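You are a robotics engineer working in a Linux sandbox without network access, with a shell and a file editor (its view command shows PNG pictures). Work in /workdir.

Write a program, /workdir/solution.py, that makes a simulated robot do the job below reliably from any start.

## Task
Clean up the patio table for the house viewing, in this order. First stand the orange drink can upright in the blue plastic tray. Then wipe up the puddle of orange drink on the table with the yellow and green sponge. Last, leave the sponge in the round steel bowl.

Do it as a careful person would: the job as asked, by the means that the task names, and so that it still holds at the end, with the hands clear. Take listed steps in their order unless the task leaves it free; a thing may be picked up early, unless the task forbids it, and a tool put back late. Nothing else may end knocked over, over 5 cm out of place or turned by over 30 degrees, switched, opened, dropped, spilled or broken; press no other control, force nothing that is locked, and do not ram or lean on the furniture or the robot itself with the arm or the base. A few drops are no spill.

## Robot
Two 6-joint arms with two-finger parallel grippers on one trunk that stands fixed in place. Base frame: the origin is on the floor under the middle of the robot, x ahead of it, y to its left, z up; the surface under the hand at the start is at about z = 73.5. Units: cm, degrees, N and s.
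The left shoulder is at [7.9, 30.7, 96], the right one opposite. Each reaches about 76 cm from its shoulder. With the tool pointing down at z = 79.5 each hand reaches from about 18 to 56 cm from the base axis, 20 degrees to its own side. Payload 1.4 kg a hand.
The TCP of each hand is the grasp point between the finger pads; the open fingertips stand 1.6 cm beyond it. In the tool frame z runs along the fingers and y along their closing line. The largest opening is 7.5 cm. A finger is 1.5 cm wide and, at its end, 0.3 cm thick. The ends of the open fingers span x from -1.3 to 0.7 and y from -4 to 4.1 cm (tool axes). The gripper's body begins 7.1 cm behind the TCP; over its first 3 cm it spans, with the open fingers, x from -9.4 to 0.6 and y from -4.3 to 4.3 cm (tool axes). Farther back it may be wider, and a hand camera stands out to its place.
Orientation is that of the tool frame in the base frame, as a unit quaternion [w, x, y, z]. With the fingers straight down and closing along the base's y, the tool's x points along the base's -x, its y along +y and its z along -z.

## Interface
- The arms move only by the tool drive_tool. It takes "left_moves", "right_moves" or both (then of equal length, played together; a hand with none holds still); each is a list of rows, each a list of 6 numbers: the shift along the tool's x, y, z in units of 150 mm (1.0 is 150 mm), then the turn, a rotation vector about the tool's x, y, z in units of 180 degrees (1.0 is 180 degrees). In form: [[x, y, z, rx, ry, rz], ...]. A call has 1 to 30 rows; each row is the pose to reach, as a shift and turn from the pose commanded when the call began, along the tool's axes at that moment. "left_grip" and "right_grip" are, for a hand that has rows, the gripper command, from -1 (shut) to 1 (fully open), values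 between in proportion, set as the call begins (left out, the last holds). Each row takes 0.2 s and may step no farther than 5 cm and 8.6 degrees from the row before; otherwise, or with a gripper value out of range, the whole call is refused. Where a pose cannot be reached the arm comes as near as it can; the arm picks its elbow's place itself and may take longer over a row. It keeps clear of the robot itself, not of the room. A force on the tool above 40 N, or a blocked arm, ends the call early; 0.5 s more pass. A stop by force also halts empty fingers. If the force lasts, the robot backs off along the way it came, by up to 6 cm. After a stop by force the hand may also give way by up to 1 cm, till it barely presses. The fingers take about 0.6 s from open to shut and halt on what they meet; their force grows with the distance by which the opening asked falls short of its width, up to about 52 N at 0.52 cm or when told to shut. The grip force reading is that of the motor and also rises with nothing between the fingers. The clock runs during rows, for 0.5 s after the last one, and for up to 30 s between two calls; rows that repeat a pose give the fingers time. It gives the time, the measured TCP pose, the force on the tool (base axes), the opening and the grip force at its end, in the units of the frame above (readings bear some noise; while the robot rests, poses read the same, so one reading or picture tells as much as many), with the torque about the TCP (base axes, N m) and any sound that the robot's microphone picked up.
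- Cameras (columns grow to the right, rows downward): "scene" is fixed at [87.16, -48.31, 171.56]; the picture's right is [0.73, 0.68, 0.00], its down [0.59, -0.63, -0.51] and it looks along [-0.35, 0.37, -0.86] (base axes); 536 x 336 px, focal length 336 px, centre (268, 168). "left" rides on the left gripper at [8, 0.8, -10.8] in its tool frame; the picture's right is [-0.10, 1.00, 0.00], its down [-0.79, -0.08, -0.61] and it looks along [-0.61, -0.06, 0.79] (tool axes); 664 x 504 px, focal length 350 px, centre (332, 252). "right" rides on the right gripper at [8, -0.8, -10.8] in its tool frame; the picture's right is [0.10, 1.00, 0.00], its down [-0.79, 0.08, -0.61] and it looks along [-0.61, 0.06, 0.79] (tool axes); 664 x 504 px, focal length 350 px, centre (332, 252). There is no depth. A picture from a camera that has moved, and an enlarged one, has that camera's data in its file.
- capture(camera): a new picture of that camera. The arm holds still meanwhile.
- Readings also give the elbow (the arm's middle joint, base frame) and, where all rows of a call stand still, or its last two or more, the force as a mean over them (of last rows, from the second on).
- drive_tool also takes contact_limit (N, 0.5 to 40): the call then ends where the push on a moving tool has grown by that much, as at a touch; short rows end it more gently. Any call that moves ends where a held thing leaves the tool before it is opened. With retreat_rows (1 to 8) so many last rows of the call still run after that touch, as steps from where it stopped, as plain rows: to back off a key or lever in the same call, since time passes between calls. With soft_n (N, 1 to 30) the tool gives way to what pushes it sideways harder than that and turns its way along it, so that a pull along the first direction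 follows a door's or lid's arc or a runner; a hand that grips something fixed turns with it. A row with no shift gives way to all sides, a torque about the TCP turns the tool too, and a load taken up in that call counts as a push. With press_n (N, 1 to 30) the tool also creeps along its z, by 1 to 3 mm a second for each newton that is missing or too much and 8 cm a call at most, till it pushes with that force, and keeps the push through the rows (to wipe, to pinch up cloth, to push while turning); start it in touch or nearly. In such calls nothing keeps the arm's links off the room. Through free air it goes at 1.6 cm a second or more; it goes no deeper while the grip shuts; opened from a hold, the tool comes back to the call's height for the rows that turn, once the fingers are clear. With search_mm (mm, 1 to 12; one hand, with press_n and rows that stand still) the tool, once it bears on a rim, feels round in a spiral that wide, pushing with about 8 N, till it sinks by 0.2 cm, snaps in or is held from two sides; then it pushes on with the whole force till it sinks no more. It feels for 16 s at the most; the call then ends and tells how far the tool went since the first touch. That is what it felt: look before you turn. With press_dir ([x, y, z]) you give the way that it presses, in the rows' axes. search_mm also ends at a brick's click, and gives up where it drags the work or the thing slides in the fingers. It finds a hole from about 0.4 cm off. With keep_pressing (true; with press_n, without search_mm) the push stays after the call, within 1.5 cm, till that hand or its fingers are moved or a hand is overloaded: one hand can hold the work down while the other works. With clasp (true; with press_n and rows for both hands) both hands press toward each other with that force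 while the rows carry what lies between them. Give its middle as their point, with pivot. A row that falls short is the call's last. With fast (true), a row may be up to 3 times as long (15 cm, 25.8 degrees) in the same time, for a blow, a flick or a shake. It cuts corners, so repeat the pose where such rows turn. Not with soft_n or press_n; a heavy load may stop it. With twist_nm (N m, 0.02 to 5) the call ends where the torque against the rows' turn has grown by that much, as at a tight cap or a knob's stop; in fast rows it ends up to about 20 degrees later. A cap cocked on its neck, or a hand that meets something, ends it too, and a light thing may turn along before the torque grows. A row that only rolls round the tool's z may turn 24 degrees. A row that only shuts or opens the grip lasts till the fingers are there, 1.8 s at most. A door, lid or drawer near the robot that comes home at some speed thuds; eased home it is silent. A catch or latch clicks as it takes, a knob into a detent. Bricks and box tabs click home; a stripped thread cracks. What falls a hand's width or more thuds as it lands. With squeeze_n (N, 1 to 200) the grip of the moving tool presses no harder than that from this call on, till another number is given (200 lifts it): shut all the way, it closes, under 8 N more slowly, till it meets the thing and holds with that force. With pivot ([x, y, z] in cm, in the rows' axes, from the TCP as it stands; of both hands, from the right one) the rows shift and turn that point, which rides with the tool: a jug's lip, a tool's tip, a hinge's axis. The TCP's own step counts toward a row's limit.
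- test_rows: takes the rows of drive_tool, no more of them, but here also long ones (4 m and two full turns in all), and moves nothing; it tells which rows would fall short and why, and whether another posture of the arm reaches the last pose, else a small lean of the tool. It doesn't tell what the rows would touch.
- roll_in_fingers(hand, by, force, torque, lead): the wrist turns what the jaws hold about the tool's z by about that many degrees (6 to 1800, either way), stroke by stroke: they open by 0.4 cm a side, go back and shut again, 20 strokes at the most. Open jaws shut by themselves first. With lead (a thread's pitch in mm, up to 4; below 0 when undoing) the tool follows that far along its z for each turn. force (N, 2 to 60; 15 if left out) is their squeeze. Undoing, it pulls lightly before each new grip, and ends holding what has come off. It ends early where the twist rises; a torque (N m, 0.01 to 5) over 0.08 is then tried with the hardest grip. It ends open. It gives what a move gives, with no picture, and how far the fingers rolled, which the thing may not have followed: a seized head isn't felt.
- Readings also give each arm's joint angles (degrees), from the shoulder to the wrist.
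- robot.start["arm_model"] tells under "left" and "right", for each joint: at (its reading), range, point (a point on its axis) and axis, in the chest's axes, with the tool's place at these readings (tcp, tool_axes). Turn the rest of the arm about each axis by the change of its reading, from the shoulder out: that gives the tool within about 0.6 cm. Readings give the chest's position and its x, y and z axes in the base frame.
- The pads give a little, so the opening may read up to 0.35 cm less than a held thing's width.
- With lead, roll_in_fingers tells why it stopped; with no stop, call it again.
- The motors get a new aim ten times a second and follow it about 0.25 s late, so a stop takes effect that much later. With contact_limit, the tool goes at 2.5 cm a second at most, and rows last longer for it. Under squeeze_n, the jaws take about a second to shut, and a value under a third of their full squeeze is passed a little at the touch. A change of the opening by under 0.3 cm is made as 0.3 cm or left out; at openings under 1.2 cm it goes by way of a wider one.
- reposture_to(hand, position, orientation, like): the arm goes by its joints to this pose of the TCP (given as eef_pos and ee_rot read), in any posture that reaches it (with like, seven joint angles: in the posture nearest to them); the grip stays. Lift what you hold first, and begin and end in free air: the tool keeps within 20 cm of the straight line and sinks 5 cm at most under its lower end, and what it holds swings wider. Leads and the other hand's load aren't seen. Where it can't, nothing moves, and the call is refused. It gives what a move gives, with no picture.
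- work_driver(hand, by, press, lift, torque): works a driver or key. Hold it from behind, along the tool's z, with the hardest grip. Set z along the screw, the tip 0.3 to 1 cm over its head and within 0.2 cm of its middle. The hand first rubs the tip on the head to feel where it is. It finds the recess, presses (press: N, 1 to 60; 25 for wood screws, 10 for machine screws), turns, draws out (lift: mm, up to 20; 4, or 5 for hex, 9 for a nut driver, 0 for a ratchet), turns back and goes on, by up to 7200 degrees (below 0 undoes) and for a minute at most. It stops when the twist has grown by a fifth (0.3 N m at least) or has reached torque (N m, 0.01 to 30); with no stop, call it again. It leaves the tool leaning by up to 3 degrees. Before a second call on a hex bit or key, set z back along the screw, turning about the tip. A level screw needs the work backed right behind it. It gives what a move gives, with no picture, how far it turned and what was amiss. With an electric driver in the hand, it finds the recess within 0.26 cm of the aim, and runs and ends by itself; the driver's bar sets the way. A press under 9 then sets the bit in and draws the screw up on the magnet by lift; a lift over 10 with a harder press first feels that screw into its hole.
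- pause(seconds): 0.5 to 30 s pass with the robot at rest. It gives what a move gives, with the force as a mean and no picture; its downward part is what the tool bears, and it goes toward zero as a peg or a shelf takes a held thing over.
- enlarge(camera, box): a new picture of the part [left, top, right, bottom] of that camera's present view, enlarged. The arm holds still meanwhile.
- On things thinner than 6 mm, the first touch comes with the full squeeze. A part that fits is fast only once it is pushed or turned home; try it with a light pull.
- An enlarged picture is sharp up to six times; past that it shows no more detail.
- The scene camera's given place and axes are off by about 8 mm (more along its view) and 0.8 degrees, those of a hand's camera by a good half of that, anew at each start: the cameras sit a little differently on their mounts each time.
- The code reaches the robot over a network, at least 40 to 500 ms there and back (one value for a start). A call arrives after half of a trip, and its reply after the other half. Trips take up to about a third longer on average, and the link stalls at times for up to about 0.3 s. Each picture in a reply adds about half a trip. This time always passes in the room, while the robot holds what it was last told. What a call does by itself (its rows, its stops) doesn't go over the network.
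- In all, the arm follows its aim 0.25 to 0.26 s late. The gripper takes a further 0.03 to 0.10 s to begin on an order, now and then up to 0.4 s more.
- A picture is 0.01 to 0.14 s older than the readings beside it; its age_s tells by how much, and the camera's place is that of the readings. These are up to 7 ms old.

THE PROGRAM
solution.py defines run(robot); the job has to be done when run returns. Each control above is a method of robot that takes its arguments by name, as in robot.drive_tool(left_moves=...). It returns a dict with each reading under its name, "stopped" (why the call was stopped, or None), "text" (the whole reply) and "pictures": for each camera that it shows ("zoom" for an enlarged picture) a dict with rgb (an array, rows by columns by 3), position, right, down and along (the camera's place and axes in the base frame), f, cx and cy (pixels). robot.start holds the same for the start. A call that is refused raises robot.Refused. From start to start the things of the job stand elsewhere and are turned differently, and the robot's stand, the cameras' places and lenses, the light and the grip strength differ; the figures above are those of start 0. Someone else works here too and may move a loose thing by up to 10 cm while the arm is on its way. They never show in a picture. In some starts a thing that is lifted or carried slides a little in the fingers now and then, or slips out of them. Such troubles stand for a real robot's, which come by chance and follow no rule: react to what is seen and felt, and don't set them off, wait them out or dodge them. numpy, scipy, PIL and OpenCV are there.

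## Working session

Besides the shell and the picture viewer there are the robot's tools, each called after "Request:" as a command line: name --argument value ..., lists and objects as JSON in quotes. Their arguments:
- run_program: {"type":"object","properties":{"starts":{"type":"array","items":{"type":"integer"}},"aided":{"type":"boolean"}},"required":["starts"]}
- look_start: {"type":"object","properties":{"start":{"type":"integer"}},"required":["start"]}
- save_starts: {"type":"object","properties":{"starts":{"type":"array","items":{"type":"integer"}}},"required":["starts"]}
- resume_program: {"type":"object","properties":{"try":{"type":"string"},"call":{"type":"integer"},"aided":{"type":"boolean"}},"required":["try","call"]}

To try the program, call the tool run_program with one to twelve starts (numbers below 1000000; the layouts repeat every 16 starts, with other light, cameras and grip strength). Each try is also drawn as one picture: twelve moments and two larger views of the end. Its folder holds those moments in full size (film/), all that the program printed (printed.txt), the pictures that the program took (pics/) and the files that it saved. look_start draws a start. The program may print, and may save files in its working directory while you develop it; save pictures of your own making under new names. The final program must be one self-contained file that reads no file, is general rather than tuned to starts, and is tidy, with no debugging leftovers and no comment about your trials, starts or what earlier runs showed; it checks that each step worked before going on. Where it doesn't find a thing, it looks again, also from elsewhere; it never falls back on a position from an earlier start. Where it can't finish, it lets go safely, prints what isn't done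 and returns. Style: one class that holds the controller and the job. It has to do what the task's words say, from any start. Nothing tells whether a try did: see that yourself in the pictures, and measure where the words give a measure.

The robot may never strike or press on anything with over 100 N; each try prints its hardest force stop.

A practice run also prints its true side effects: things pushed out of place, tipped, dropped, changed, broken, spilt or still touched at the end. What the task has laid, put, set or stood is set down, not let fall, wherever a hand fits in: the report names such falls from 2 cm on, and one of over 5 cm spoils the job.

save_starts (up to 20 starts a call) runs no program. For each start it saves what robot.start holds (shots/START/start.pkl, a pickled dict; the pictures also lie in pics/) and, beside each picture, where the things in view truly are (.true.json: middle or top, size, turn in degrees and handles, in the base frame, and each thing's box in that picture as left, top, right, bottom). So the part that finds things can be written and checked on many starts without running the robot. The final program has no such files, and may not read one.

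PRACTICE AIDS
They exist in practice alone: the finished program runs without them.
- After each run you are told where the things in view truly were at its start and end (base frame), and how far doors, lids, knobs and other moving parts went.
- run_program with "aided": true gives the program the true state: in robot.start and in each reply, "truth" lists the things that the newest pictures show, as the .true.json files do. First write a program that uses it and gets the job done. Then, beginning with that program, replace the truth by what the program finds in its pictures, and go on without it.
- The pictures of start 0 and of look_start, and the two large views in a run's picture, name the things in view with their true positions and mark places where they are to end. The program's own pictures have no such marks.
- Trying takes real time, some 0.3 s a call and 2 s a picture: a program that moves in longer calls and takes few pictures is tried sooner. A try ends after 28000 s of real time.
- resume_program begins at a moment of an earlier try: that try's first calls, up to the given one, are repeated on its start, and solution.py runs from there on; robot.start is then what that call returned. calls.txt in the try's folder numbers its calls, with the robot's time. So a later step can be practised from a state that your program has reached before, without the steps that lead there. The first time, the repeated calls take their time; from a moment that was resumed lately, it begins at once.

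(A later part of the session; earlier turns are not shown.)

```bash
cd /workdir; sed -n 1,340p src/job.py
```

```text
# ---------------------------------------------------------------- the job

SWERVES = (0, 15, -15, 30, -30, 45, -45, 60, -60, 75, -75)
WATCHING = (22, 20, 30)  # swing, pitch and reach of a hand that watches the table
WIPING_FORCE, DRAGGING_FORCE = 4.5, 3.0
CARRY_HEIGHT, CARRY_PACE = 2.5, 1.3
# The opening asked for, the squeeze, and the widths that tell of a good grip. The fingers never shut on the can's neck.
GRIPS = {"can": (5.6, 35, (5.9, 7.0)), "sponge": (0, 8, (1.6, 6.6))}
PITCHES = {"can": [*range(40, 85, 5), 30, 20], "sponge": range(10, 55, 5)}
# Ways to stand the can in the tray, the safest first: (risk, offset along the tray, offset across it, tilt, swerve, stretch).
LANDINGS = sorted(((length / 3.5) ** 4 + abs(length) / 20 + (width / 1.1) ** 2 + tilt / 3 + abs(swerve) / 30 + stretch / 5,
                   length, width, tilt, swerve, stretch) for length, width, tilt, swerve, stretch in itertools.product(
    (0, 1.5, -1.5, 3, -3, 4.2, -4.2, 5, -5, 5.8, -5.8), np.arange(-5, 6) * 0.65, (0, 4, 8, 12), SWERVES[:5], (0, 6)))
# Holds on the fallen can, the best first: (lean of the fingers toward its foot, side of the camera).
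HOLDS = list(itertools.product((45, 35, 55, 25, 10, -5, -20, -35, -50), (1, -1)))
BEAM = hull_of(np.array([[-10.0, -45], [18, -45], [18, 45], [-10, 45]]))


class TableClearer:
    """The controller and the job. A step that goes wrong raises RuntimeError and is tried again from a fresh look."""

    def __init__(self, robot):
        self.robot, self.reading = robot, robot.start
        self.state, self.cov = np.zeros(len(FIRST_SPREAD)), np.diag(FIRST_SPREAD ** 2)
        self.known, self.doubted = {}, set(POSTURES)  # the posture of each thing on the table; those to look for
        self.postures = dict(POSTURES)  # the postures to reckon with
        self.lid, self.refuge = np.zeros(3), None  # the way a fallen can's lid points; where it is to be put down
        self.puddle, self.wet, self.passes = None, None, 0  # the puddle, what is left of it, the passes over it so far
        self.ground = None
        self.arms, self.tried = {}, []
        for hand in HANDS:
            tcp, rot = self.measured(hand)
            view = make_view(robot.start["pictures"][hand], hand)
            self.arms[hand] = SimpleNamespace(held=None, lens=rot.T @ (view.origin - tcp), lens_axes=view.axes @ rot,
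                                              offsets=[], looked_from=joints(hand, tcp, rot))
            self.resync(hand)

    # ------------------------------------------------------------ moving

    def measured(self, hand):
        w, x, y, z = self.reading[hand + "_ee_rot"]
        return np.array(self.reading[hand + "_eef_pos"], float), Rotation.from_quat([x, y, z, w]).as_matrix()

    def posed(self, hand, angles):
        """Where the tool truly is at these joint readings."""
        return arm_pose(hand, angles + self.state[SLOTS[hand]][8:])[:2]

    def tool(self, hand):
        return self.posed(hand, joints(hand, *self.measured(hand)))

    def angles_for(self, hand, tcp, rot):
        """The joint readings at which the tool truly has this pose."""
        return joints(hand, tcp, rot) - self.state[SLOTS[hand]][8:]

    def resync(self, hand):
        """Take the measured pose for the commanded one, as the robot does after a stop."""
        arm = self.arms[hand]
        arm.command = self.measured(hand)
        arm.aim, arm.lead, arm.trim, arm.force = joints(hand, *arm.command), np.zeros(6), np.zeros(6), np.zeros(3)
        arm.adrift = True

    def pin(self, hand):
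        """After a stop the robot's command is known only roughly, as the arm sags from it. Set it outright, in free air."""
        arm = self.arms[hand]
        if arm.adrift:
            orientation = np.roll(Rotation.from_matrix(arm.command[1]).as_quat(), 1).tolist()
            with contextlib.suppress(self.robot.Refused):
                self.reading = self.robot.reposture_to(hand=hand, position=arm.command[0].tolist(), orientation=orientation)
                arm.adrift = False

    def send(self, hand, poses, **options):
        """Command a run of poses, in as many rows and calls as it takes."""
        arm, steps = self.arms[hand], []
        for (start, start_rot), (end, end_rot) in zip([arm.command, *poses], poses):
            swing = turn_between(start_rot, end_rot)
            count = math.ceil(max(np.linalg.norm(end - start) / 4.8, np.linalg.norm(swing) / 8.2, 0.01))
            steps += [(start + (end - start) * (i + 1) / count, start_rot @ turn(swing * (i + 1) / count)) for i in range(count)]
        for first in range(0, len(steps), 30):
            (origin, axes), chunk = arm.command, steps[first:first + 30]
            rows = [np.r_[axes.T @ (tcp - origin) / 15, turn_between(axes, rot) / 180].tolist() for tcp, rot in chunk]
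            self.reading = self.robot.drive_tool(**{hand + "_moves": rows}, **options)
            arm.command = chunk[-1]
            if self.reading["stopped"] or "out of reach" in self.reading["text"]:
                self.resync(hand)
                raise RuntimeError(f"the {hand} arm stopped: {self.reading['stopped'] or 'it cannot get there'}")
            if arm.held and not self.gripping(hand):
                self.reading = self.robot.pause(seconds=0.5)
                if not self.gripping(hand):
                    raise RuntimeError(f"the {arm.held.thing} slipped from the fingers")

    def follow(self, hand, path, push=(0, 0, 0)):
        """Follow a path of joint angles, commanding ahead by the joints' friction, the load and the wanted push."""
        arm, poses = self.arms[hand], []
        force = np.array(push, float) + (arm.held.weight if arm.held else 0) * UP
        for angles in path:
            arm.lead = np.clip(arm.lead + 2 * (angles - arm.aim), -FRICTION, FRICTION)
            arm.trim = arm.trim * np.exp(-abs(angles - arm.aim) / 6)
            arm.force = arm.force + np.clip(force - arm.force, -1.5, 1.5)
            arm.aim = angles
            command = angles + arm.lead + arm.trim + flex(hand, angles, arm.force)
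            poses.append(arm_pose(hand, np.clip(command, *JOINT_LIMITS))[:2])
        self.send(hand, poses + poses[-1:])

    def aimed(self, hand):
        return self.posed(hand, self.arms[hand].aim)

    def slide(self, hand, tcp, rot, pace=1.5, push=(0, 0, 0)):
        """Move in a straight line."""
        start, start_rot = self.aimed(hand)
        swing = turn_between(start_rot, rot)
        shares = eased(max(np.linalg.norm(tcp - start), 2 * pace * np.any(push)), np.linalg.norm(swing), pace)
        self.follow(hand, [self.angles_for(hand, start + share * (tcp - start), start_rot @ turn(share * swing)) for share in shares], push)

    def route(self, hand, tcp, rot, pace=3.0, until="there"):
        """Joint angles that swing the arm to a pose, rising over whatever is in the way.

        It goes until it is "there", or only until it is "above" the pose, or only until it would have to "rise".
        """
        arm, obstacles = self.arms[hand], self.obstacles()
        start, goal = arm.aim, self.angles_for(hand, tcp, rot)
        way = [self.posed(hand, start + share * (goal - start)) for share in np.linspace(0, 1, 41)]
        way = [(np.r_[place[:2], z], axes) for (place, axes), z in zip(way, np.linspace(way[0][0][2], tcp[2], 41))]
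        marks = mileage(way)
        lifts = np.array([self.intrusion(*pose, obstacles, arm.held, margin=2.6 if arm.held else 1.6) for pose in way])
        if arm.held:
            lifts = np.maximum(lifts, [TABLE + 1.5 - (place + arm.held.points @ axes.T)[:, 2].min() for place, axes in way])
        lifts = np.maximum((lifts - abs(marks - marks[:, None])).max(1), 0)
        if until == "rise":
            lifts = lifts[:max(1, np.argmax(np.r_[lifts, np.inf] > 0.3))]
        way = [way[0], *((place + lift * UP, axes) for (place, axes), lift in zip(way, lifts)), *way[-1:] * (until == "there")]
        angles = np.array([self.angles_for(hand, *pose) for pose in way])
        steps = np.maximum(np.diff(mileage(way)), abs(np.diff(angles, axis=0)[:, 1:3]).max(1) / 1.3) + 1e-6
        if arm.held:  # what is carried stays high no longer than it must
            steps /= 1 + ramp(np.array([place[2] for place, _ in way[1:]]) - tcp[2], 0.5, 2.5)
        marks = np.r_[0, np.cumsum(steps)]
        stops = marks[-1] * eased(marks[-1], 0, pace)
        return np.array([np.interp(stops, marks, joint) for joint in angles.T]).T

    def travel(self, hand, tcp, rot, **options):
        """Follow the route to a pose. The other arm makes way if it has to."""
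        self.pin(hand)
        path, other = self.route(hand, tcp, rot, **options), OTHER[hand]
        if not arms_apart(hand, path, [self.arms[other].aim]):
            self.rest(other, *WATCHING, clear_of=path)
        self.follow(hand, path)

    def settle(self, hand, within=0.5, across=0.5):
        """Trim the command till the tool, hanging free, is where it is aimed. Across counts along the fingers' closing line."""
        arm = self.arms[hand]
        for _ in range(4):
            (tcp, rot), (goal, goal_rot, _) = self.measured(hand), arm_pose(hand, arm.aim)
            askew = np.linalg.norm(turn_between(rot, goal_rot))
            if np.linalg.norm(goal - tcp) < within and abs((goal - tcp) @ rot[:, 1]) < across and askew < 4 * within:
                return
            arm.trim = np.clip(arm.trim + 0.8 * (arm.aim - joints(hand, tcp, rot)), -3, 3)
            self.follow(hand, [arm.aim])

    def set_fingers(self, hand, width, squeeze=None):
        options = {hand + "_grip": width / 3.75 - 1, **({"squeeze_n": squeeze} if squeeze else {})}
        self.send(hand, [self.arms[hand].command], **options)

    def gripping(self, hand):
        return self.reading[hand + "_grip_width"] > 1.5 and self.reading[hand + "_grasp_force"] > 1.0

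    def take(self, hand, thing, pitch):
        """Shut the fingers on a thing, check the grip, note how the thing sits in the hand and lift it off the table."""
        opening, squeeze, widths = GRIPS[thing]
        self.set_fingers(hand, opening, squeeze)
        self.send(hand, [self.arms[hand].command] * 2)
        if not (self.gripping(hand) and widths[0] < self.reading[hand + "_grip_width"] < widths[1]):
            raise RuntimeError(f"the fingers missed the {thing}")
        tcp, rot = self.tool(hand)
        self.arms[hand].held = SimpleNamespace(
            thing=thing, kind=self.known[thing], points=(self.body(thing) - tcp) @ rot, pitch=pitch, height=tcp[2] - TABLE,
            origin=(tcp, rot), weight=CAN_WEIGHT * (thing == "can"), view=self.view(hand) if thing == "can" else None)
        del self.known[thing]
        tcp, rot = self.aimed(hand)
        self.slide(hand, tcp + CARRY_HEIGHT * UP, rot, pace=0.6)

    def set_down(self, hand, tcp, rot):
        """Lower the held thing to a pose and on till it rests. Tells how far above the pose it came to rest."""
        weight = self.arms[hand].held.weight
        self.slide(hand, tcp + 1.2 * UP, rot)
        for depth in (0.5, 1.5, 2.5, 3.5):
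            before = self.tool(hand)[0][2]
            self.slide(hand, tcp - 0.3 * depth * UP, rot, pace=0.6, push=-min(weight + 1, depth + weight / 2) * UP)
            if depth > 0.5 and before - self.tool(hand)[0][2] < 0.25:
                break
        return self.tool(hand)[0][2] - tcp[2]

    def let_go(self, hand, posture=None):
        """Relax the arm where it stands, so that it doesn't spring, and open the fingers."""
        arm, (tcp, rot) = self.arms[hand], self.tool(hand)
        if arm.held:
            thing = arm.held.thing
            self.state, self.cov = loosened(self.state, self.cov, thing, [*tcp[:2], math.degrees(math.atan2(-rot[0, 1], rot[1, 1]))])
            self.cov[SLOTS[thing], SLOTS[thing]] = 1, 1, 25
            self.known[thing] = posture or arm.held.kind
            self.doubted.add(thing)
        arm.held, arm.aim, arm.lead, arm.force = None, joints(hand, *self.measured(hand)), np.zeros(6), np.zeros(3)
        self.follow(hand, [arm.aim] * 2)
        self.set_fingers(hand, 7.5)

    def put_down(self, hand, tcp, rot, posture=None):
        """Carry the held thing to a free place on the table and leave it there."""
        self.travel(hand, tcp + CARRY_HEIGHT * UP, rot, pace=CARRY_PACE, until="above")
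        self.set_down(hand, tcp, rot)
        self.let_go(hand, posture)
        self.slide(hand, tcp - 7 * rot[:, 2] + UP, rot)
        self.rest(hand)

    def rest(self, hand, swing=-20, pitch=0, reach=22, clear_of=None):
        """Hold the hand high near its own shoulder, swung inward by swing, or by less where the other arm needs the room."""
        arm, others = self.arms[hand], [self.arms[OTHER[hand]].aim] if clear_of is None else clear_of
        for yaw in np.arange(swing, -85, -12) * (1 if hand == "right" else -1):
            tcp, rot = BASES[hand] + reach * heading(yaw) + (2 + pitch / 5) * UP, tool_axes(yaw, pitch)
            angles = joints(hand, tcp, rot)
            if arms_apart(hand, [angles], others):
                break
        if abs(angles - arm.aim).max() > 1:
            self.follow(hand, self.route(hand, *self.posed(hand, angles)))
        self.pin(hand)

    # ------------------------------------------------------------ room to move

    def place(self, kind):
        return self.state[SLOTS[kind]]

    def body(self, kind):
        return placed(SHAPES[self.known[kind]][0], self.place(kind))

    def shift_since(self, thing, earlier):
        """How far a thing's ends are from where they were at an earlier pose."""
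        return np.linalg.norm(change_of(self.known[thing], earlier, self.place(thing)) * [1, 1, 0.1])

    def obstacles(self, but=()):
        """Upright prisms (footprint, top) round the things on the table and the robot's own beam."""
        things = [self.body(kind) for kind in self.known if kind not in but]
        return [(hull_of(points[:, :2]), points[:, 2].max()) for points in things] + [(BEAM, 84.5)]

    @staticmethod
    def intrusion(tcp, rot, obstacles, held=None, margin=1.0, fingers=FINGER_BALLS):
        """By how much the hand, with what it holds, would have to rise to clear the obstacles by margin."""
        balls = [BODY_BALLS, fingers]
        if held:
            balls.append(np.c_[held.points[::2], np.zeros(len(held.points[::2]))])
        balls = np.vstack(balls)
        centres, radii = tcp + balls[:, :3] @ rot.T, balls[:, 3] + margin
        lift = (TABLE + radii - centres[:, 2])[:len(BODY_BALLS)].max()
        for footprint, top in obstacles:
            gap = np.maximum(outside(footprint, centres[:, :2]), 0)
            near = gap < radii
            if near.any():
                lift = max(lift, (top + np.sqrt(radii[near] ** 2 - gap[near] ** 2) - centres[near, 2]).max())
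        return lift

    def reaches(self, hand, tcp, rot, stretch=0):
        """Whether a pose leaves the joints some reserve. Stretch lets the elbow straighten by so many degrees more."""
        angles = self.angles_for(hand, tcp, rot) + [0, 0, stretch, 0, 0, 0]
        in_limits = (angles > JOINT_LIMITS[0] + JOINT_RESERVE).all() and (angles < JOINT_LIMITS[1] - JOINT_RESERVE).all()
        return in_limits and np.linalg.norm((tcp + rot @ BODY_BALLS[-1, :3] - BASES[hand])[:2]) > 11.5

    def fits(self, hand, tcp, rot, obstacles, **options):
        return self.reaches(hand, tcp, rot) and self.intrusion(tcp, rot, obstacles, **options) <= 0

    def free_spots(self, thing, room, near):
        """Dry points of the table that have this much room round them for a thing, the nearest first."""
        spots = np.stack(np.meshgrid(np.arange(20, 90, 3.0), np.arange(-69, 70, 3.0), TABLE), -1).reshape(-1, 3)
        spots = spots[outside(self.ground, spots[:, :2]) < -1.5]
        for footprint in [footprint for footprint, _ in self.obstacles(but=[thing])] + [hull_of(self.puddle[:, :2])]:
            spots = spots[outside(footprint, spots[:, :2]) > room]
        return spots[np.linalg.norm(spots[:, :2] - near[:2], axis=1).argsort()]

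    def regrip(self, hand, serves):
        """Put the held thing down where it can be taken again by a hand, and at a pitch, that serves better."""
        held = self.arms[hand].held
        grasp = self.can_grasp if held.thing == "can" else self.sponge_grasp
        takers = [(taker, pitch) for pitch in PITCHES[held.thing] for taker in HANDS if serves(taker, pitch)]
        for spot, (taker, pitch) in itertools.product(self.free_spots(held.thing, 5.5, self.tool(hand)[0]), takers):
            pose = np.r_[spot[:2], bearing(taker, spot)]
            mine = grasp(hand, held.pitch, pose)
            if mine and all(grasp(taker, pitch, pose + shift * heading(pose[2])) for shift in (-2, 2)):
                self.put_down(hand, np.r_[spot[:2], TABLE + held.height], mine[1])
                raise RuntimeError(f"the {held.thing} has been put down for a better grip")

    # ------------------------------------------------------------ looking

    def view(self, camera, around=None):
        """A new picture, enlarged round some points if they are given, with the arms and their loads masked out."""
        if around is None:
            view = make_view(self.robot.capture(camera=camera)["pictures"][camera], camera)
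        else:
            whole = make_view(self.robot.start["pictures"][camera], camera)
            pixels, size = project(corrected(whole, self.state), around), np.array(whole.hidden.shape[::-1])
            half = size * min(0.5, max(0.1, (np.ptp(pixels, axis=0) / size).max() / 2))
            middle = np.clip((pixels.min(0) + pixels.max(0)) / 2, half, size - half)
            box = np.r_[middle - half, middle + half].round().astype(int).tolist()
            view = make_view(self.robot.enlarge(camera=camera, box=box)["pictures"]["zoom"], camera)
        if camera in HANDS:
            self.mount(view)
        seen = corrected(view, self.state)
        for hand, arm in self.arms.items():
            tcp, rot = self.tool(hand)
            if hand != camera:
                if arm.held:
                    view.hidden |= stencil(view, project(seen, tcp + 1.2 * arm.held.points @ rot.T), 3)
                links = [BASES[hand] - 14 * UP, *arm_pose(hand, joints(hand, *self.measured(hand)))[2], tcp + rot @ [-2, 0, -3.5]]
                ball = lathed((3.8, -3.8), (5.4, 0), (3.8, 3.8))
                for a, b in [*zip(links, links[1:]), (links[-1], tcp + rot @ [4, 0, -11])]:
                    if min((a - seen.origin) @ seen.axes[2], (b - seen.origin) @ seen.axes[2]) > 7:
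                        view.hidden |= stencil(view, project(seen, np.vstack([a + ball, b + ball])))
        view.notes = []  # DEBUG
        return view

    def mount(self, view):
        """Tie a hand camera's view to its tool, calibrated on the open fingers, and mask the gripper."""
        arm, width = self.arms[view.camera], self.reading[view.camera + "_grip_width"]
        view.pivot, view.frame = self.measured(view.camera)[0], view.axes.T @ arm.lens_axes
        view.origin = view.pivot + view.frame @ arm.lens
        if width > 7.4 and len(arm.offsets) < 5:
            arm.offsets.append(mount_offset(view))
        if arm.offsets:
            view.origin = view.origin + view.frame @ np.median(arm.offsets, axis=0)
        for part in gripper_parts(width):
            view.hidden |= stencil(view, project(view, view.pivot + part @ view.frame.T), 6)
        self.drift(view)

    def drift(self, view):
        arm, slot = self.arms[view.camera], SLOTS[view.camera][8:]
        view.angles = joints(view.camera, view.pivot, view.frame)
        self.cov[slot, slot] += JOINT_DRIFT ** 2 * min(1.5, np.linalg.norm(view.angles - arm.looked_from) / 50)
        arm.looked_from = view.angles

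    def look(self, camera, things=tuple(POSTURES), around=None):
        """Take a picture and bring the things' places up to date. The view returned lists what it showed."""
        view = self.view(camera, around)
        view.found = set()
        for thing in things:
```

```bash
cd /workdir; sed -n 341,660p src/job.py
```

```text
            slot, last, match = SLOTS[thing], self.known.get(thing), None
            self.cov[slot, slot] += np.array([0.1, 0.1, 0.3]) ** 2
            for kind in sorted(self.postures[thing], key=lambda kind: kind != last) * (not self.holder(thing)):
                if not match or match.moved or match.score < 1.15:
                    match = max(match, sighting(view, kind, self.state, self.cov, last), key=lambda fit: fit.score if fit else 0)
            if match:
                self.state[slot[2]] = match.yaw
                if match.moved:
                    self.state, self.cov = loosened(self.state, self.cov, thing, match.state[slot])
                self.state, self.cov = adjust(self.state, self.cov, view, match.edges, match.state, (4, 2, 1.5))
                self.known[thing] = match.kind
                view.found.add(thing)
            if match and match.kind == "fallen can":
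                self.lid = self.lid * (not match.moved) + (match.score - 0.85) * lid_vote(corrected(view, self.state), self.state[slot])
                self.state[slot[2]] += 180 * (self.lid @ heading(self.state[slot[2]]) < 0)
        self.doubted -= view.found
        return view

    def overviews(self):
        """Cameras in turn, each moved to where it sees a new part of the table."""
        yield "scene"
        for swing, pitch, reach in (WATCHING, (35, 0, 24), (0, 25, 34), (48, 25, 36), (20, 30, 46), (-15, 10, 28)):
            for hand in HANDS:
                if not self.arms[hand].held:
                    self.rest(hand, swing, pitch, reach)
                    yield hand
                    if swing > 25:
                        self.rest(hand)

    def require(self, *things):
        """Look for those things whose place is in doubt, from one place after another, till each has been seen."""
        cameras = enumerate(self.overviews())
        while missing := self.doubted.intersection(things):
            count, camera = next(cameras, (None, None))
            if not camera:
                raise RuntimeError(f"cannot find the {' or the '.join(sorted(missing))}")
            if count == 1:
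                self.known = {thing: kind for thing, kind in self.known.items() if thing not in missing}
            self.look(camera)

    def wet_spots(self, view, middle, reach):
        """Orange patches on the table in a view, the can and the sponge apart, and the points that it could see."""
        seen = corrected(view, self.state)
        for kind in self.known.values():
            seen.hidden = seen.hidden | stencil(view, outline_of(view, kind, 0, self.state), 3)
        return wet_patches(seen, middle, reach)

    def note_puddle(self, view):
        """Keep the fullest sight of the puddle so far."""
        for patch in self.wet_spots(view, [58, 0], 42)[0] if "can" not in self.doubted else ():
            compact = len(patch) / 16 > 0.6 * area(hull_of(patch[:, :2])) and np.ptp(patch, axis=0).max() < 25
            if compact and len(patch) > (200 if self.puddle is None else 0.85 * len(self.puddle)):
                self.puddle = self.wet = patch

    def survey(self):
        """Find all the things and the puddle. The table is taken to reach as far as they do."""
        self.withdraw()
        for count, camera in enumerate(self.overviews()):
            self.note_puddle(self.look(camera))
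            if count >= 2 and not self.doubted and self.puddle is not None:
                self.ground = hull_of(np.vstack([self.puddle, *map(self.body, self.known)])[:, :2])
                return
        raise RuntimeError(f"cannot find the {' or the '.join(sorted(self.doubted) or ['puddle'])}")

    def close_in(self, hand, thing, pose_for):
        """Go to the pose that pose_for gives and look, till the thing is where that pose took it to be."""
        for _ in range(4):
            expected = self.place(thing).copy()
            self.travel(hand, *pose_for())
            self.settle(hand)
            if thing not in self.look(hand, [thing]).found:
                raise RuntimeError(f"the {thing} is not where it was")
            shift = self.shift_since(thing, expected)
            if shift < 1.5:
                return
            if shift > 4:
                break
        raise RuntimeError(f"the {thing} has been moved")

    def inspect(self, hand, middle, pitch, back, up):
        """Look from a pose in which a hand's camera has a place on the table before the fingertips."""
        middle, obstacles = np.r_[middle[:2], TABLE], self.obstacles()
        for more, swerve in itertools.product((*range(0, 25, 4), -8, -16, -24), SWERVES):
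            yaw = bearing(hand, middle) + swerve
            pose = middle - (back + more / 2) * heading(yaw) + up * UP, tool_axes(yaw, pitch + more)
            if self.fits(hand, *pose, obstacles, margin=2):
                self.travel(hand, *pose)
                break
        return self.look(hand)

    def approach(self, hand, thing, *vantage):
        """Make sure from near that a thing is about where, and as, the plan for it has it."""
        place, kind = self.place(thing).copy(), self.known[thing]
        if thing not in self.inspect(hand, place, *vantage).found:
            raise RuntimeError(f"the {thing} is not where it was")
        if self.known[thing] != kind or self.shift_since(thing, place) > 5:
            raise RuntimeError(f"the {thing} has been moved")

    # ------------------------------------------------------------ the can

    @staticmethod
    def can_height(pitch):
        """How high to take the can for the camera to clear the table."""
        return max(7.6, 3.25 - tool_axes(0, pitch)[2] @ BODY_BALLS[-1, :3])

    def can_grasp(self, hand, pitch, pose):
        """The grasp on the standing can at this pitch that swerves least, as (tcp, axes), or None."""
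        tcp, obstacles = placed(self.can_height(pitch) * UP, pose), self.obstacles(but=["can"])
        for swerve in SWERVES:
            rot = tool_axes(bearing(hand, tcp) + swerve, pitch)
            if all(self.fits(hand, tcp + shift, rot, obstacles, margin=1.2) for shift in (0, -6.5 * rot[:, 2], 4 * UP)):
                return tcp, rot
        return None

    def can_landing(self, hand, pitch, height=None):
        """The pose that stands the can most safely in the tray, as (risk, tcp, axes). The risk is infinite if there is none."""
        obstacles, height = self.obstacles(but=["can"]), height or self.can_height(pitch)
        for risk, length, width, tilt, swerve, stretch in LANDINGS:
            foot = placed(np.array([length, width, TRAY_FLOOR]), self.place("tray"))
            yaw, lean = bearing(hand, foot) + swerve, math.radians(tilt)
            tcp = foot + (height * math.cos(lean) + 2.7 * math.sin(lean)) * UP - height * math.sin(lean) * heading(yaw)
            if np.linalg.norm((tcp - BASES[hand])[:2]) < 44 + 33 * math.sin(math.radians(pitch + tilt)):
                rot = tool_axes(yaw, pitch + tilt)
                if all(self.reaches(hand, tcp + up * UP, rot, stretch) for up in (0, 8)) and self.intrusion(tcp, rot, obstacles, margin=0.8) <= 0:
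                    return risk, tcp, rot
        return math.inf, None, None

    def plan_can(self, hands=HANDS):
        """The hand and the pitch that serve best both for taking the can and for standing it in the tray."""
        best = (math.inf, None, None)
        for pitch, hand in itertools.product(PITCHES["can"], hands):
            cost = abs(pitch - 40) / 12 + self.staleness("can", hand, pitch)
            grasp = cost < best[0] and self.can_grasp(hand, pitch, self.place("can"))
            if grasp:
                cost += abs(joints(hand, *grasp)[4]) / 25 + min(self.can_landing(hand, pitch)[0], 25)
                best = min(best, (cost, hand, pitch))
        if best[1] is None:
            raise RuntimeError("the can cannot be reached")
        return best[1:]

    def seize_can(self, hand, pitch, find):
        """Close in on the grasp that find gives, and take the can."""
        def grasp(back):
            found = find()
            if not found:
                raise RuntimeError("the can has no room round it")
            return found[0] - back * found[1][:, 2], found[1]

        self.close_in(hand, "can", lambda: grasp(6.5))
        self.slide(hand, *grasp(5))
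        self.settle(hand, 0.6, 0.25)
        self.slide(hand, *grasp(0), pace=1.0)
        self.settle(hand, 0.6)
        self.take(hand, "can", pitch)
        return hand

    def pick_can(self):
        hand, pitch = self.plan_can()
        self.tried.append(("can", hand, pitch))
        self.rest(OTHER[hand], *WATCHING)
        if self.can_landing(hand, pitch)[0] < math.inf:
            self.inspect(hand, self.place("tray"), 38, 14, 20)
        self.approach(hand, "can", 30, 8, 17)
        self.approach(hand, "can", 35, 4.5, 14)
        hand, pitch = self.plan_can([hand])
        return self.seize_can(hand, pitch, lambda: self.can_grasp(hand, pitch, self.place("can")))

    def can_hold(self, hand, hold, kind, pose):
        """One of the holds on the can as it stands or lies at a pose, as (tcp, axes), or None."""
        lean, obstacles = math.radians(hold[0]), self.obstacles(but=["can"])
        if kind == "can":
            middle, axis = placed(5.75 * UP, pose), UP
            sides = [-heading(bearing(hand, pose) + 1.6 * swerve) for swerve in SWERVES]
        else:
            middle, axis = placed(3.3 * UP, pose), heading(pose[2])
            sides = [turn(0.4 * swerve * axis) @ UP for swerve in SWERVES]
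        fingers = NO_BALLS if self.over_tray(pose) else FINGER_BALLS
        for side in sides:
            along, across = -math.cos(lean) * side - math.sin(lean) * axis, hold[1] * np.cross(side, axis)
            tcp, rot = middle + axis + 0.4 * side, np.c_[np.cross(across, along), across, along]
            lowest = (tcp[2] + FINGER_BALLS[:, :3] @ rot[2] - FINGER_BALLS[:, 3]).min()
            if lowest > TABLE + 0.4 and all(self.fits(hand, tcp + shift, rot, obstacles, margin=0.4, fingers=fingers)
                                            for shift in (0, -6.5 * along, 4 * UP)):
                return tcp, rot
        return None

    def standing_place(self, hand, hold, near):
        """Where this hold can stand the fallen can up, as (tcp, axes, posture), or None."""
        for spot in self.free_spots("can", 5.5, near) if hold[0] > 20 else ():
            found = self.can_hold(hand, hold, "can", spot)
            if found and any(self.can_grasp(taker, 45, spot) for taker in HANDS):
                return *found, "can"
        return None

    def better_place(self, hand, hold, near):
        """A standing place for the fallen can, or else a place to lay it for a hold that has one, or None."""
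        if standing := self.standing_place(hand, hold, near):
            return standing
        takers = [taker for taker in itertools.product(HANDS, HOLDS[:4]) if self.standing_place(*taker, near)]
        for spot, yaw in itertools.product(self.free_spots("can", 7.5, near)[:60:2], range(0, 360, 30)):
            pose = np.r_[spot[:2], yaw]
            found = self.can_hold(hand, hold, "fallen can", pose)
            if found and any(all(self.can_hold(*taker, "fallen can", pose + error) for error in ([2, 0, 15], [-2, 0, -15]))
                             for taker in takers):
                return *found, "fallen can"
        return None

    def pick_fallen_can(self):
        self.approach(self.nearer_hand("can"), "can", 15, 6, 17)
        pose = self.place("can")
        for hold, hand in sorted(itertools.product(HOLDS, HANDS), key=lambda way: self.staleness("can", way[1], way[0])):
            if all(self.can_hold(hand, hold, "fallen can", pose + error) for error in ([0.7, 0, 5], [-0.7, 0, -5])):
                self.refuge = self.better_place(hand, hold, pose)
                if self.refuge:
                    self.tried.append(("can", hand, hold))
                    self.rest(OTHER[hand], *WATCHING)
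                    return self.seize_can(hand, hold, lambda: self.can_hold(hand, hold, "fallen can", self.place("can")))
        raise RuntimeError("the fallen can cannot be reached")

    def check_seat(self, hand):
        """If the can has slid in the fingers, take it anew; where it can't be put down for that, allow for the slide."""
        held = self.arms[hand].held
        down = -held.origin[1][2]
        drop, tilt = slippage(held.view, self.view(hand), held.points, down)
        print('      SEAT', round(drop, 1), tilt)  # DEBUG
        if drop + abs(tilt) / 12 > 1:
            risk = self.can_landing(hand, held.pitch, held.height)[0]
            held.points, held.height, held.view = held.points + drop * down, held.height + drop, self.view(hand)
            self.regrip(hand, lambda taker, pitch: self.can_landing(taker, pitch)[0] < risk + 1)

    def hover_over(self, hand, thing, landing):
        """Carry the held thing to above its landing in the tray or bowl, checked with the other cameras. Gives the landing."""
        def carry(until):
            risk, tcp, rot = landing()
            if risk == math.inf:
                raise RuntimeError(f"the {thing} is out of reach")
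            self.travel(hand, tcp + CARRY_HEIGHT * UP, rot, pace=CARRY_PACE, until=until)
            return tcp, rot

        for _ in range(4):
            if self.holder("can"):
                carry(until="rise")
                self.check_seat(hand)
                self.look("scene", [thing])
            expected, pose = self.place(thing).copy(), carry(until="above")
            for camera in ("scene", OTHER[hand]):
                self.look(camera, [thing])
            if self.shift_since(thing, expected) < 1.5:
                return pose
        raise RuntimeError(f"the {thing} has been moved")

    def stand_can_in_tray(self):
        hand = self.holder("can")
        if not hand:
            self.require("tray", "can")
            if self.can_is_in_tray():
                return
            hand = self.pick_can() if self.known["can"] == "can" else self.pick_fallen_can()
        held = self.arms[hand].held
        if held.kind == "fallen can":
            self.put_down(hand, *self.refuge)
            raise RuntimeError("the fallen can has been put down for a better grip")
        risk = self.can_landing(hand, held.pitch, held.height)[0]
        if risk > 8:
            self.regrip(hand, lambda taker, pitch: self.can_landing(taker, pitch)[0] < min(risk - 5, 15))
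        if self.set_down(hand, *self.hover_over(hand, "tray", lambda: self.can_landing(hand, held.pitch, held.height))) > 3.5:
            raise RuntimeError("the can came down on the tray's rim")
        self.let_go(hand)
        tcp, rot = self.aimed(hand)
        self.slide(hand, tcp - 7 * rot[:, 2] + UP, rot)
        self.inspect(hand, self.place("can"), 30, 10, 20)
        self.require("can")
        if not self.can_is_in_tray():
            raise RuntimeError("the can does not stand in the tray")

    def over_tray(self, point):
        return outside(hull_of(placed(slab(18, 12, 1, 0), self.place("tray"))[:, :2]), point[:2]) < 0

    def can_is_in_tray(self):
        return self.known["can"] == "can" and self.over_tray(self.place("can"))

    # ------------------------------------------------------------ the sponge

    @staticmethod
    def sponge_height(pitch):
        return 1.1 + 1.6 * math.cos(math.radians(pitch))

    def sponge_grasp(self, hand, pitch, pose):
        """The grasp across the sponge's width at this pitch, as (tcp, axes), or None."""
        tcp, obstacles = placed(self.sponge_height(pitch) * UP, pose), self.obstacles(but=["sponge"])
        radial = bearing(hand, tcp)
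        swerve = (pose[2] - radial + 90) % 180 - 90
        for yaw in (radial + swerve, radial + swerve - math.copysign(180, swerve)):
            rot = tool_axes(yaw, pitch)
            if all(self.fits(hand, tcp - back * rot[:, 2], rot, obstacles) for back in (0, 9)):
                return tcp, rot
        return None

    def sponge_drag(self, hand, pitch):
        """The shortest pull with the fingertips that brings the sponge within grasp, as (first tcp, last tcp, axes), or None.

        They press on it behind its middle, where it doesn't tip.
        """
        pose, obstacles, size = self.place("sponge"), self.obstacles(but=["sponge"]), SHAPES[self.known["sponge"]][0].max(0)
        radial, sides = bearing(hand, pose), np.array([heading(pose[2]), heading(pose[2] + 90)])
        for length, swerve in itertools.product(range(6, 31, 3), SWERVES):
            way = -heading(radial + swerve)
            shifts = np.linspace(0, length, 1 + length // 3)[:, None] * way
            swept = np.vstack([self.body("sponge")[:20] + shift for shift in shifts[1:]])
            if any(outside(footprint, swept[:, :2]).min() < 1 for footprint, _ in obstacles):
                continue
            if not all(self.sponge_grasp(hand, pitch, pose + (length - short) * way) for short in (0, 2.5)):
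                continue
            touch = placed((size[2] - 0.15) * UP, pose) - ((sides @ way) * [0.6, 0.42 * size[1]]) @ sides
            for roll, lean in itertools.product((0, 80, -80), range(20, 75, 5)):
                rot = tool_axes(radial, lean, roll)
                path = touch - rot @ [0.6, 0, 1.8] + shifts
                if all(self.reaches(hand, tcp + 2 * UP, rot) and self.fits(hand, tcp - UP, rot, obstacles, margin=0.6) for tcp in path):
                    return path[0], path[-1], rot
        return None
```

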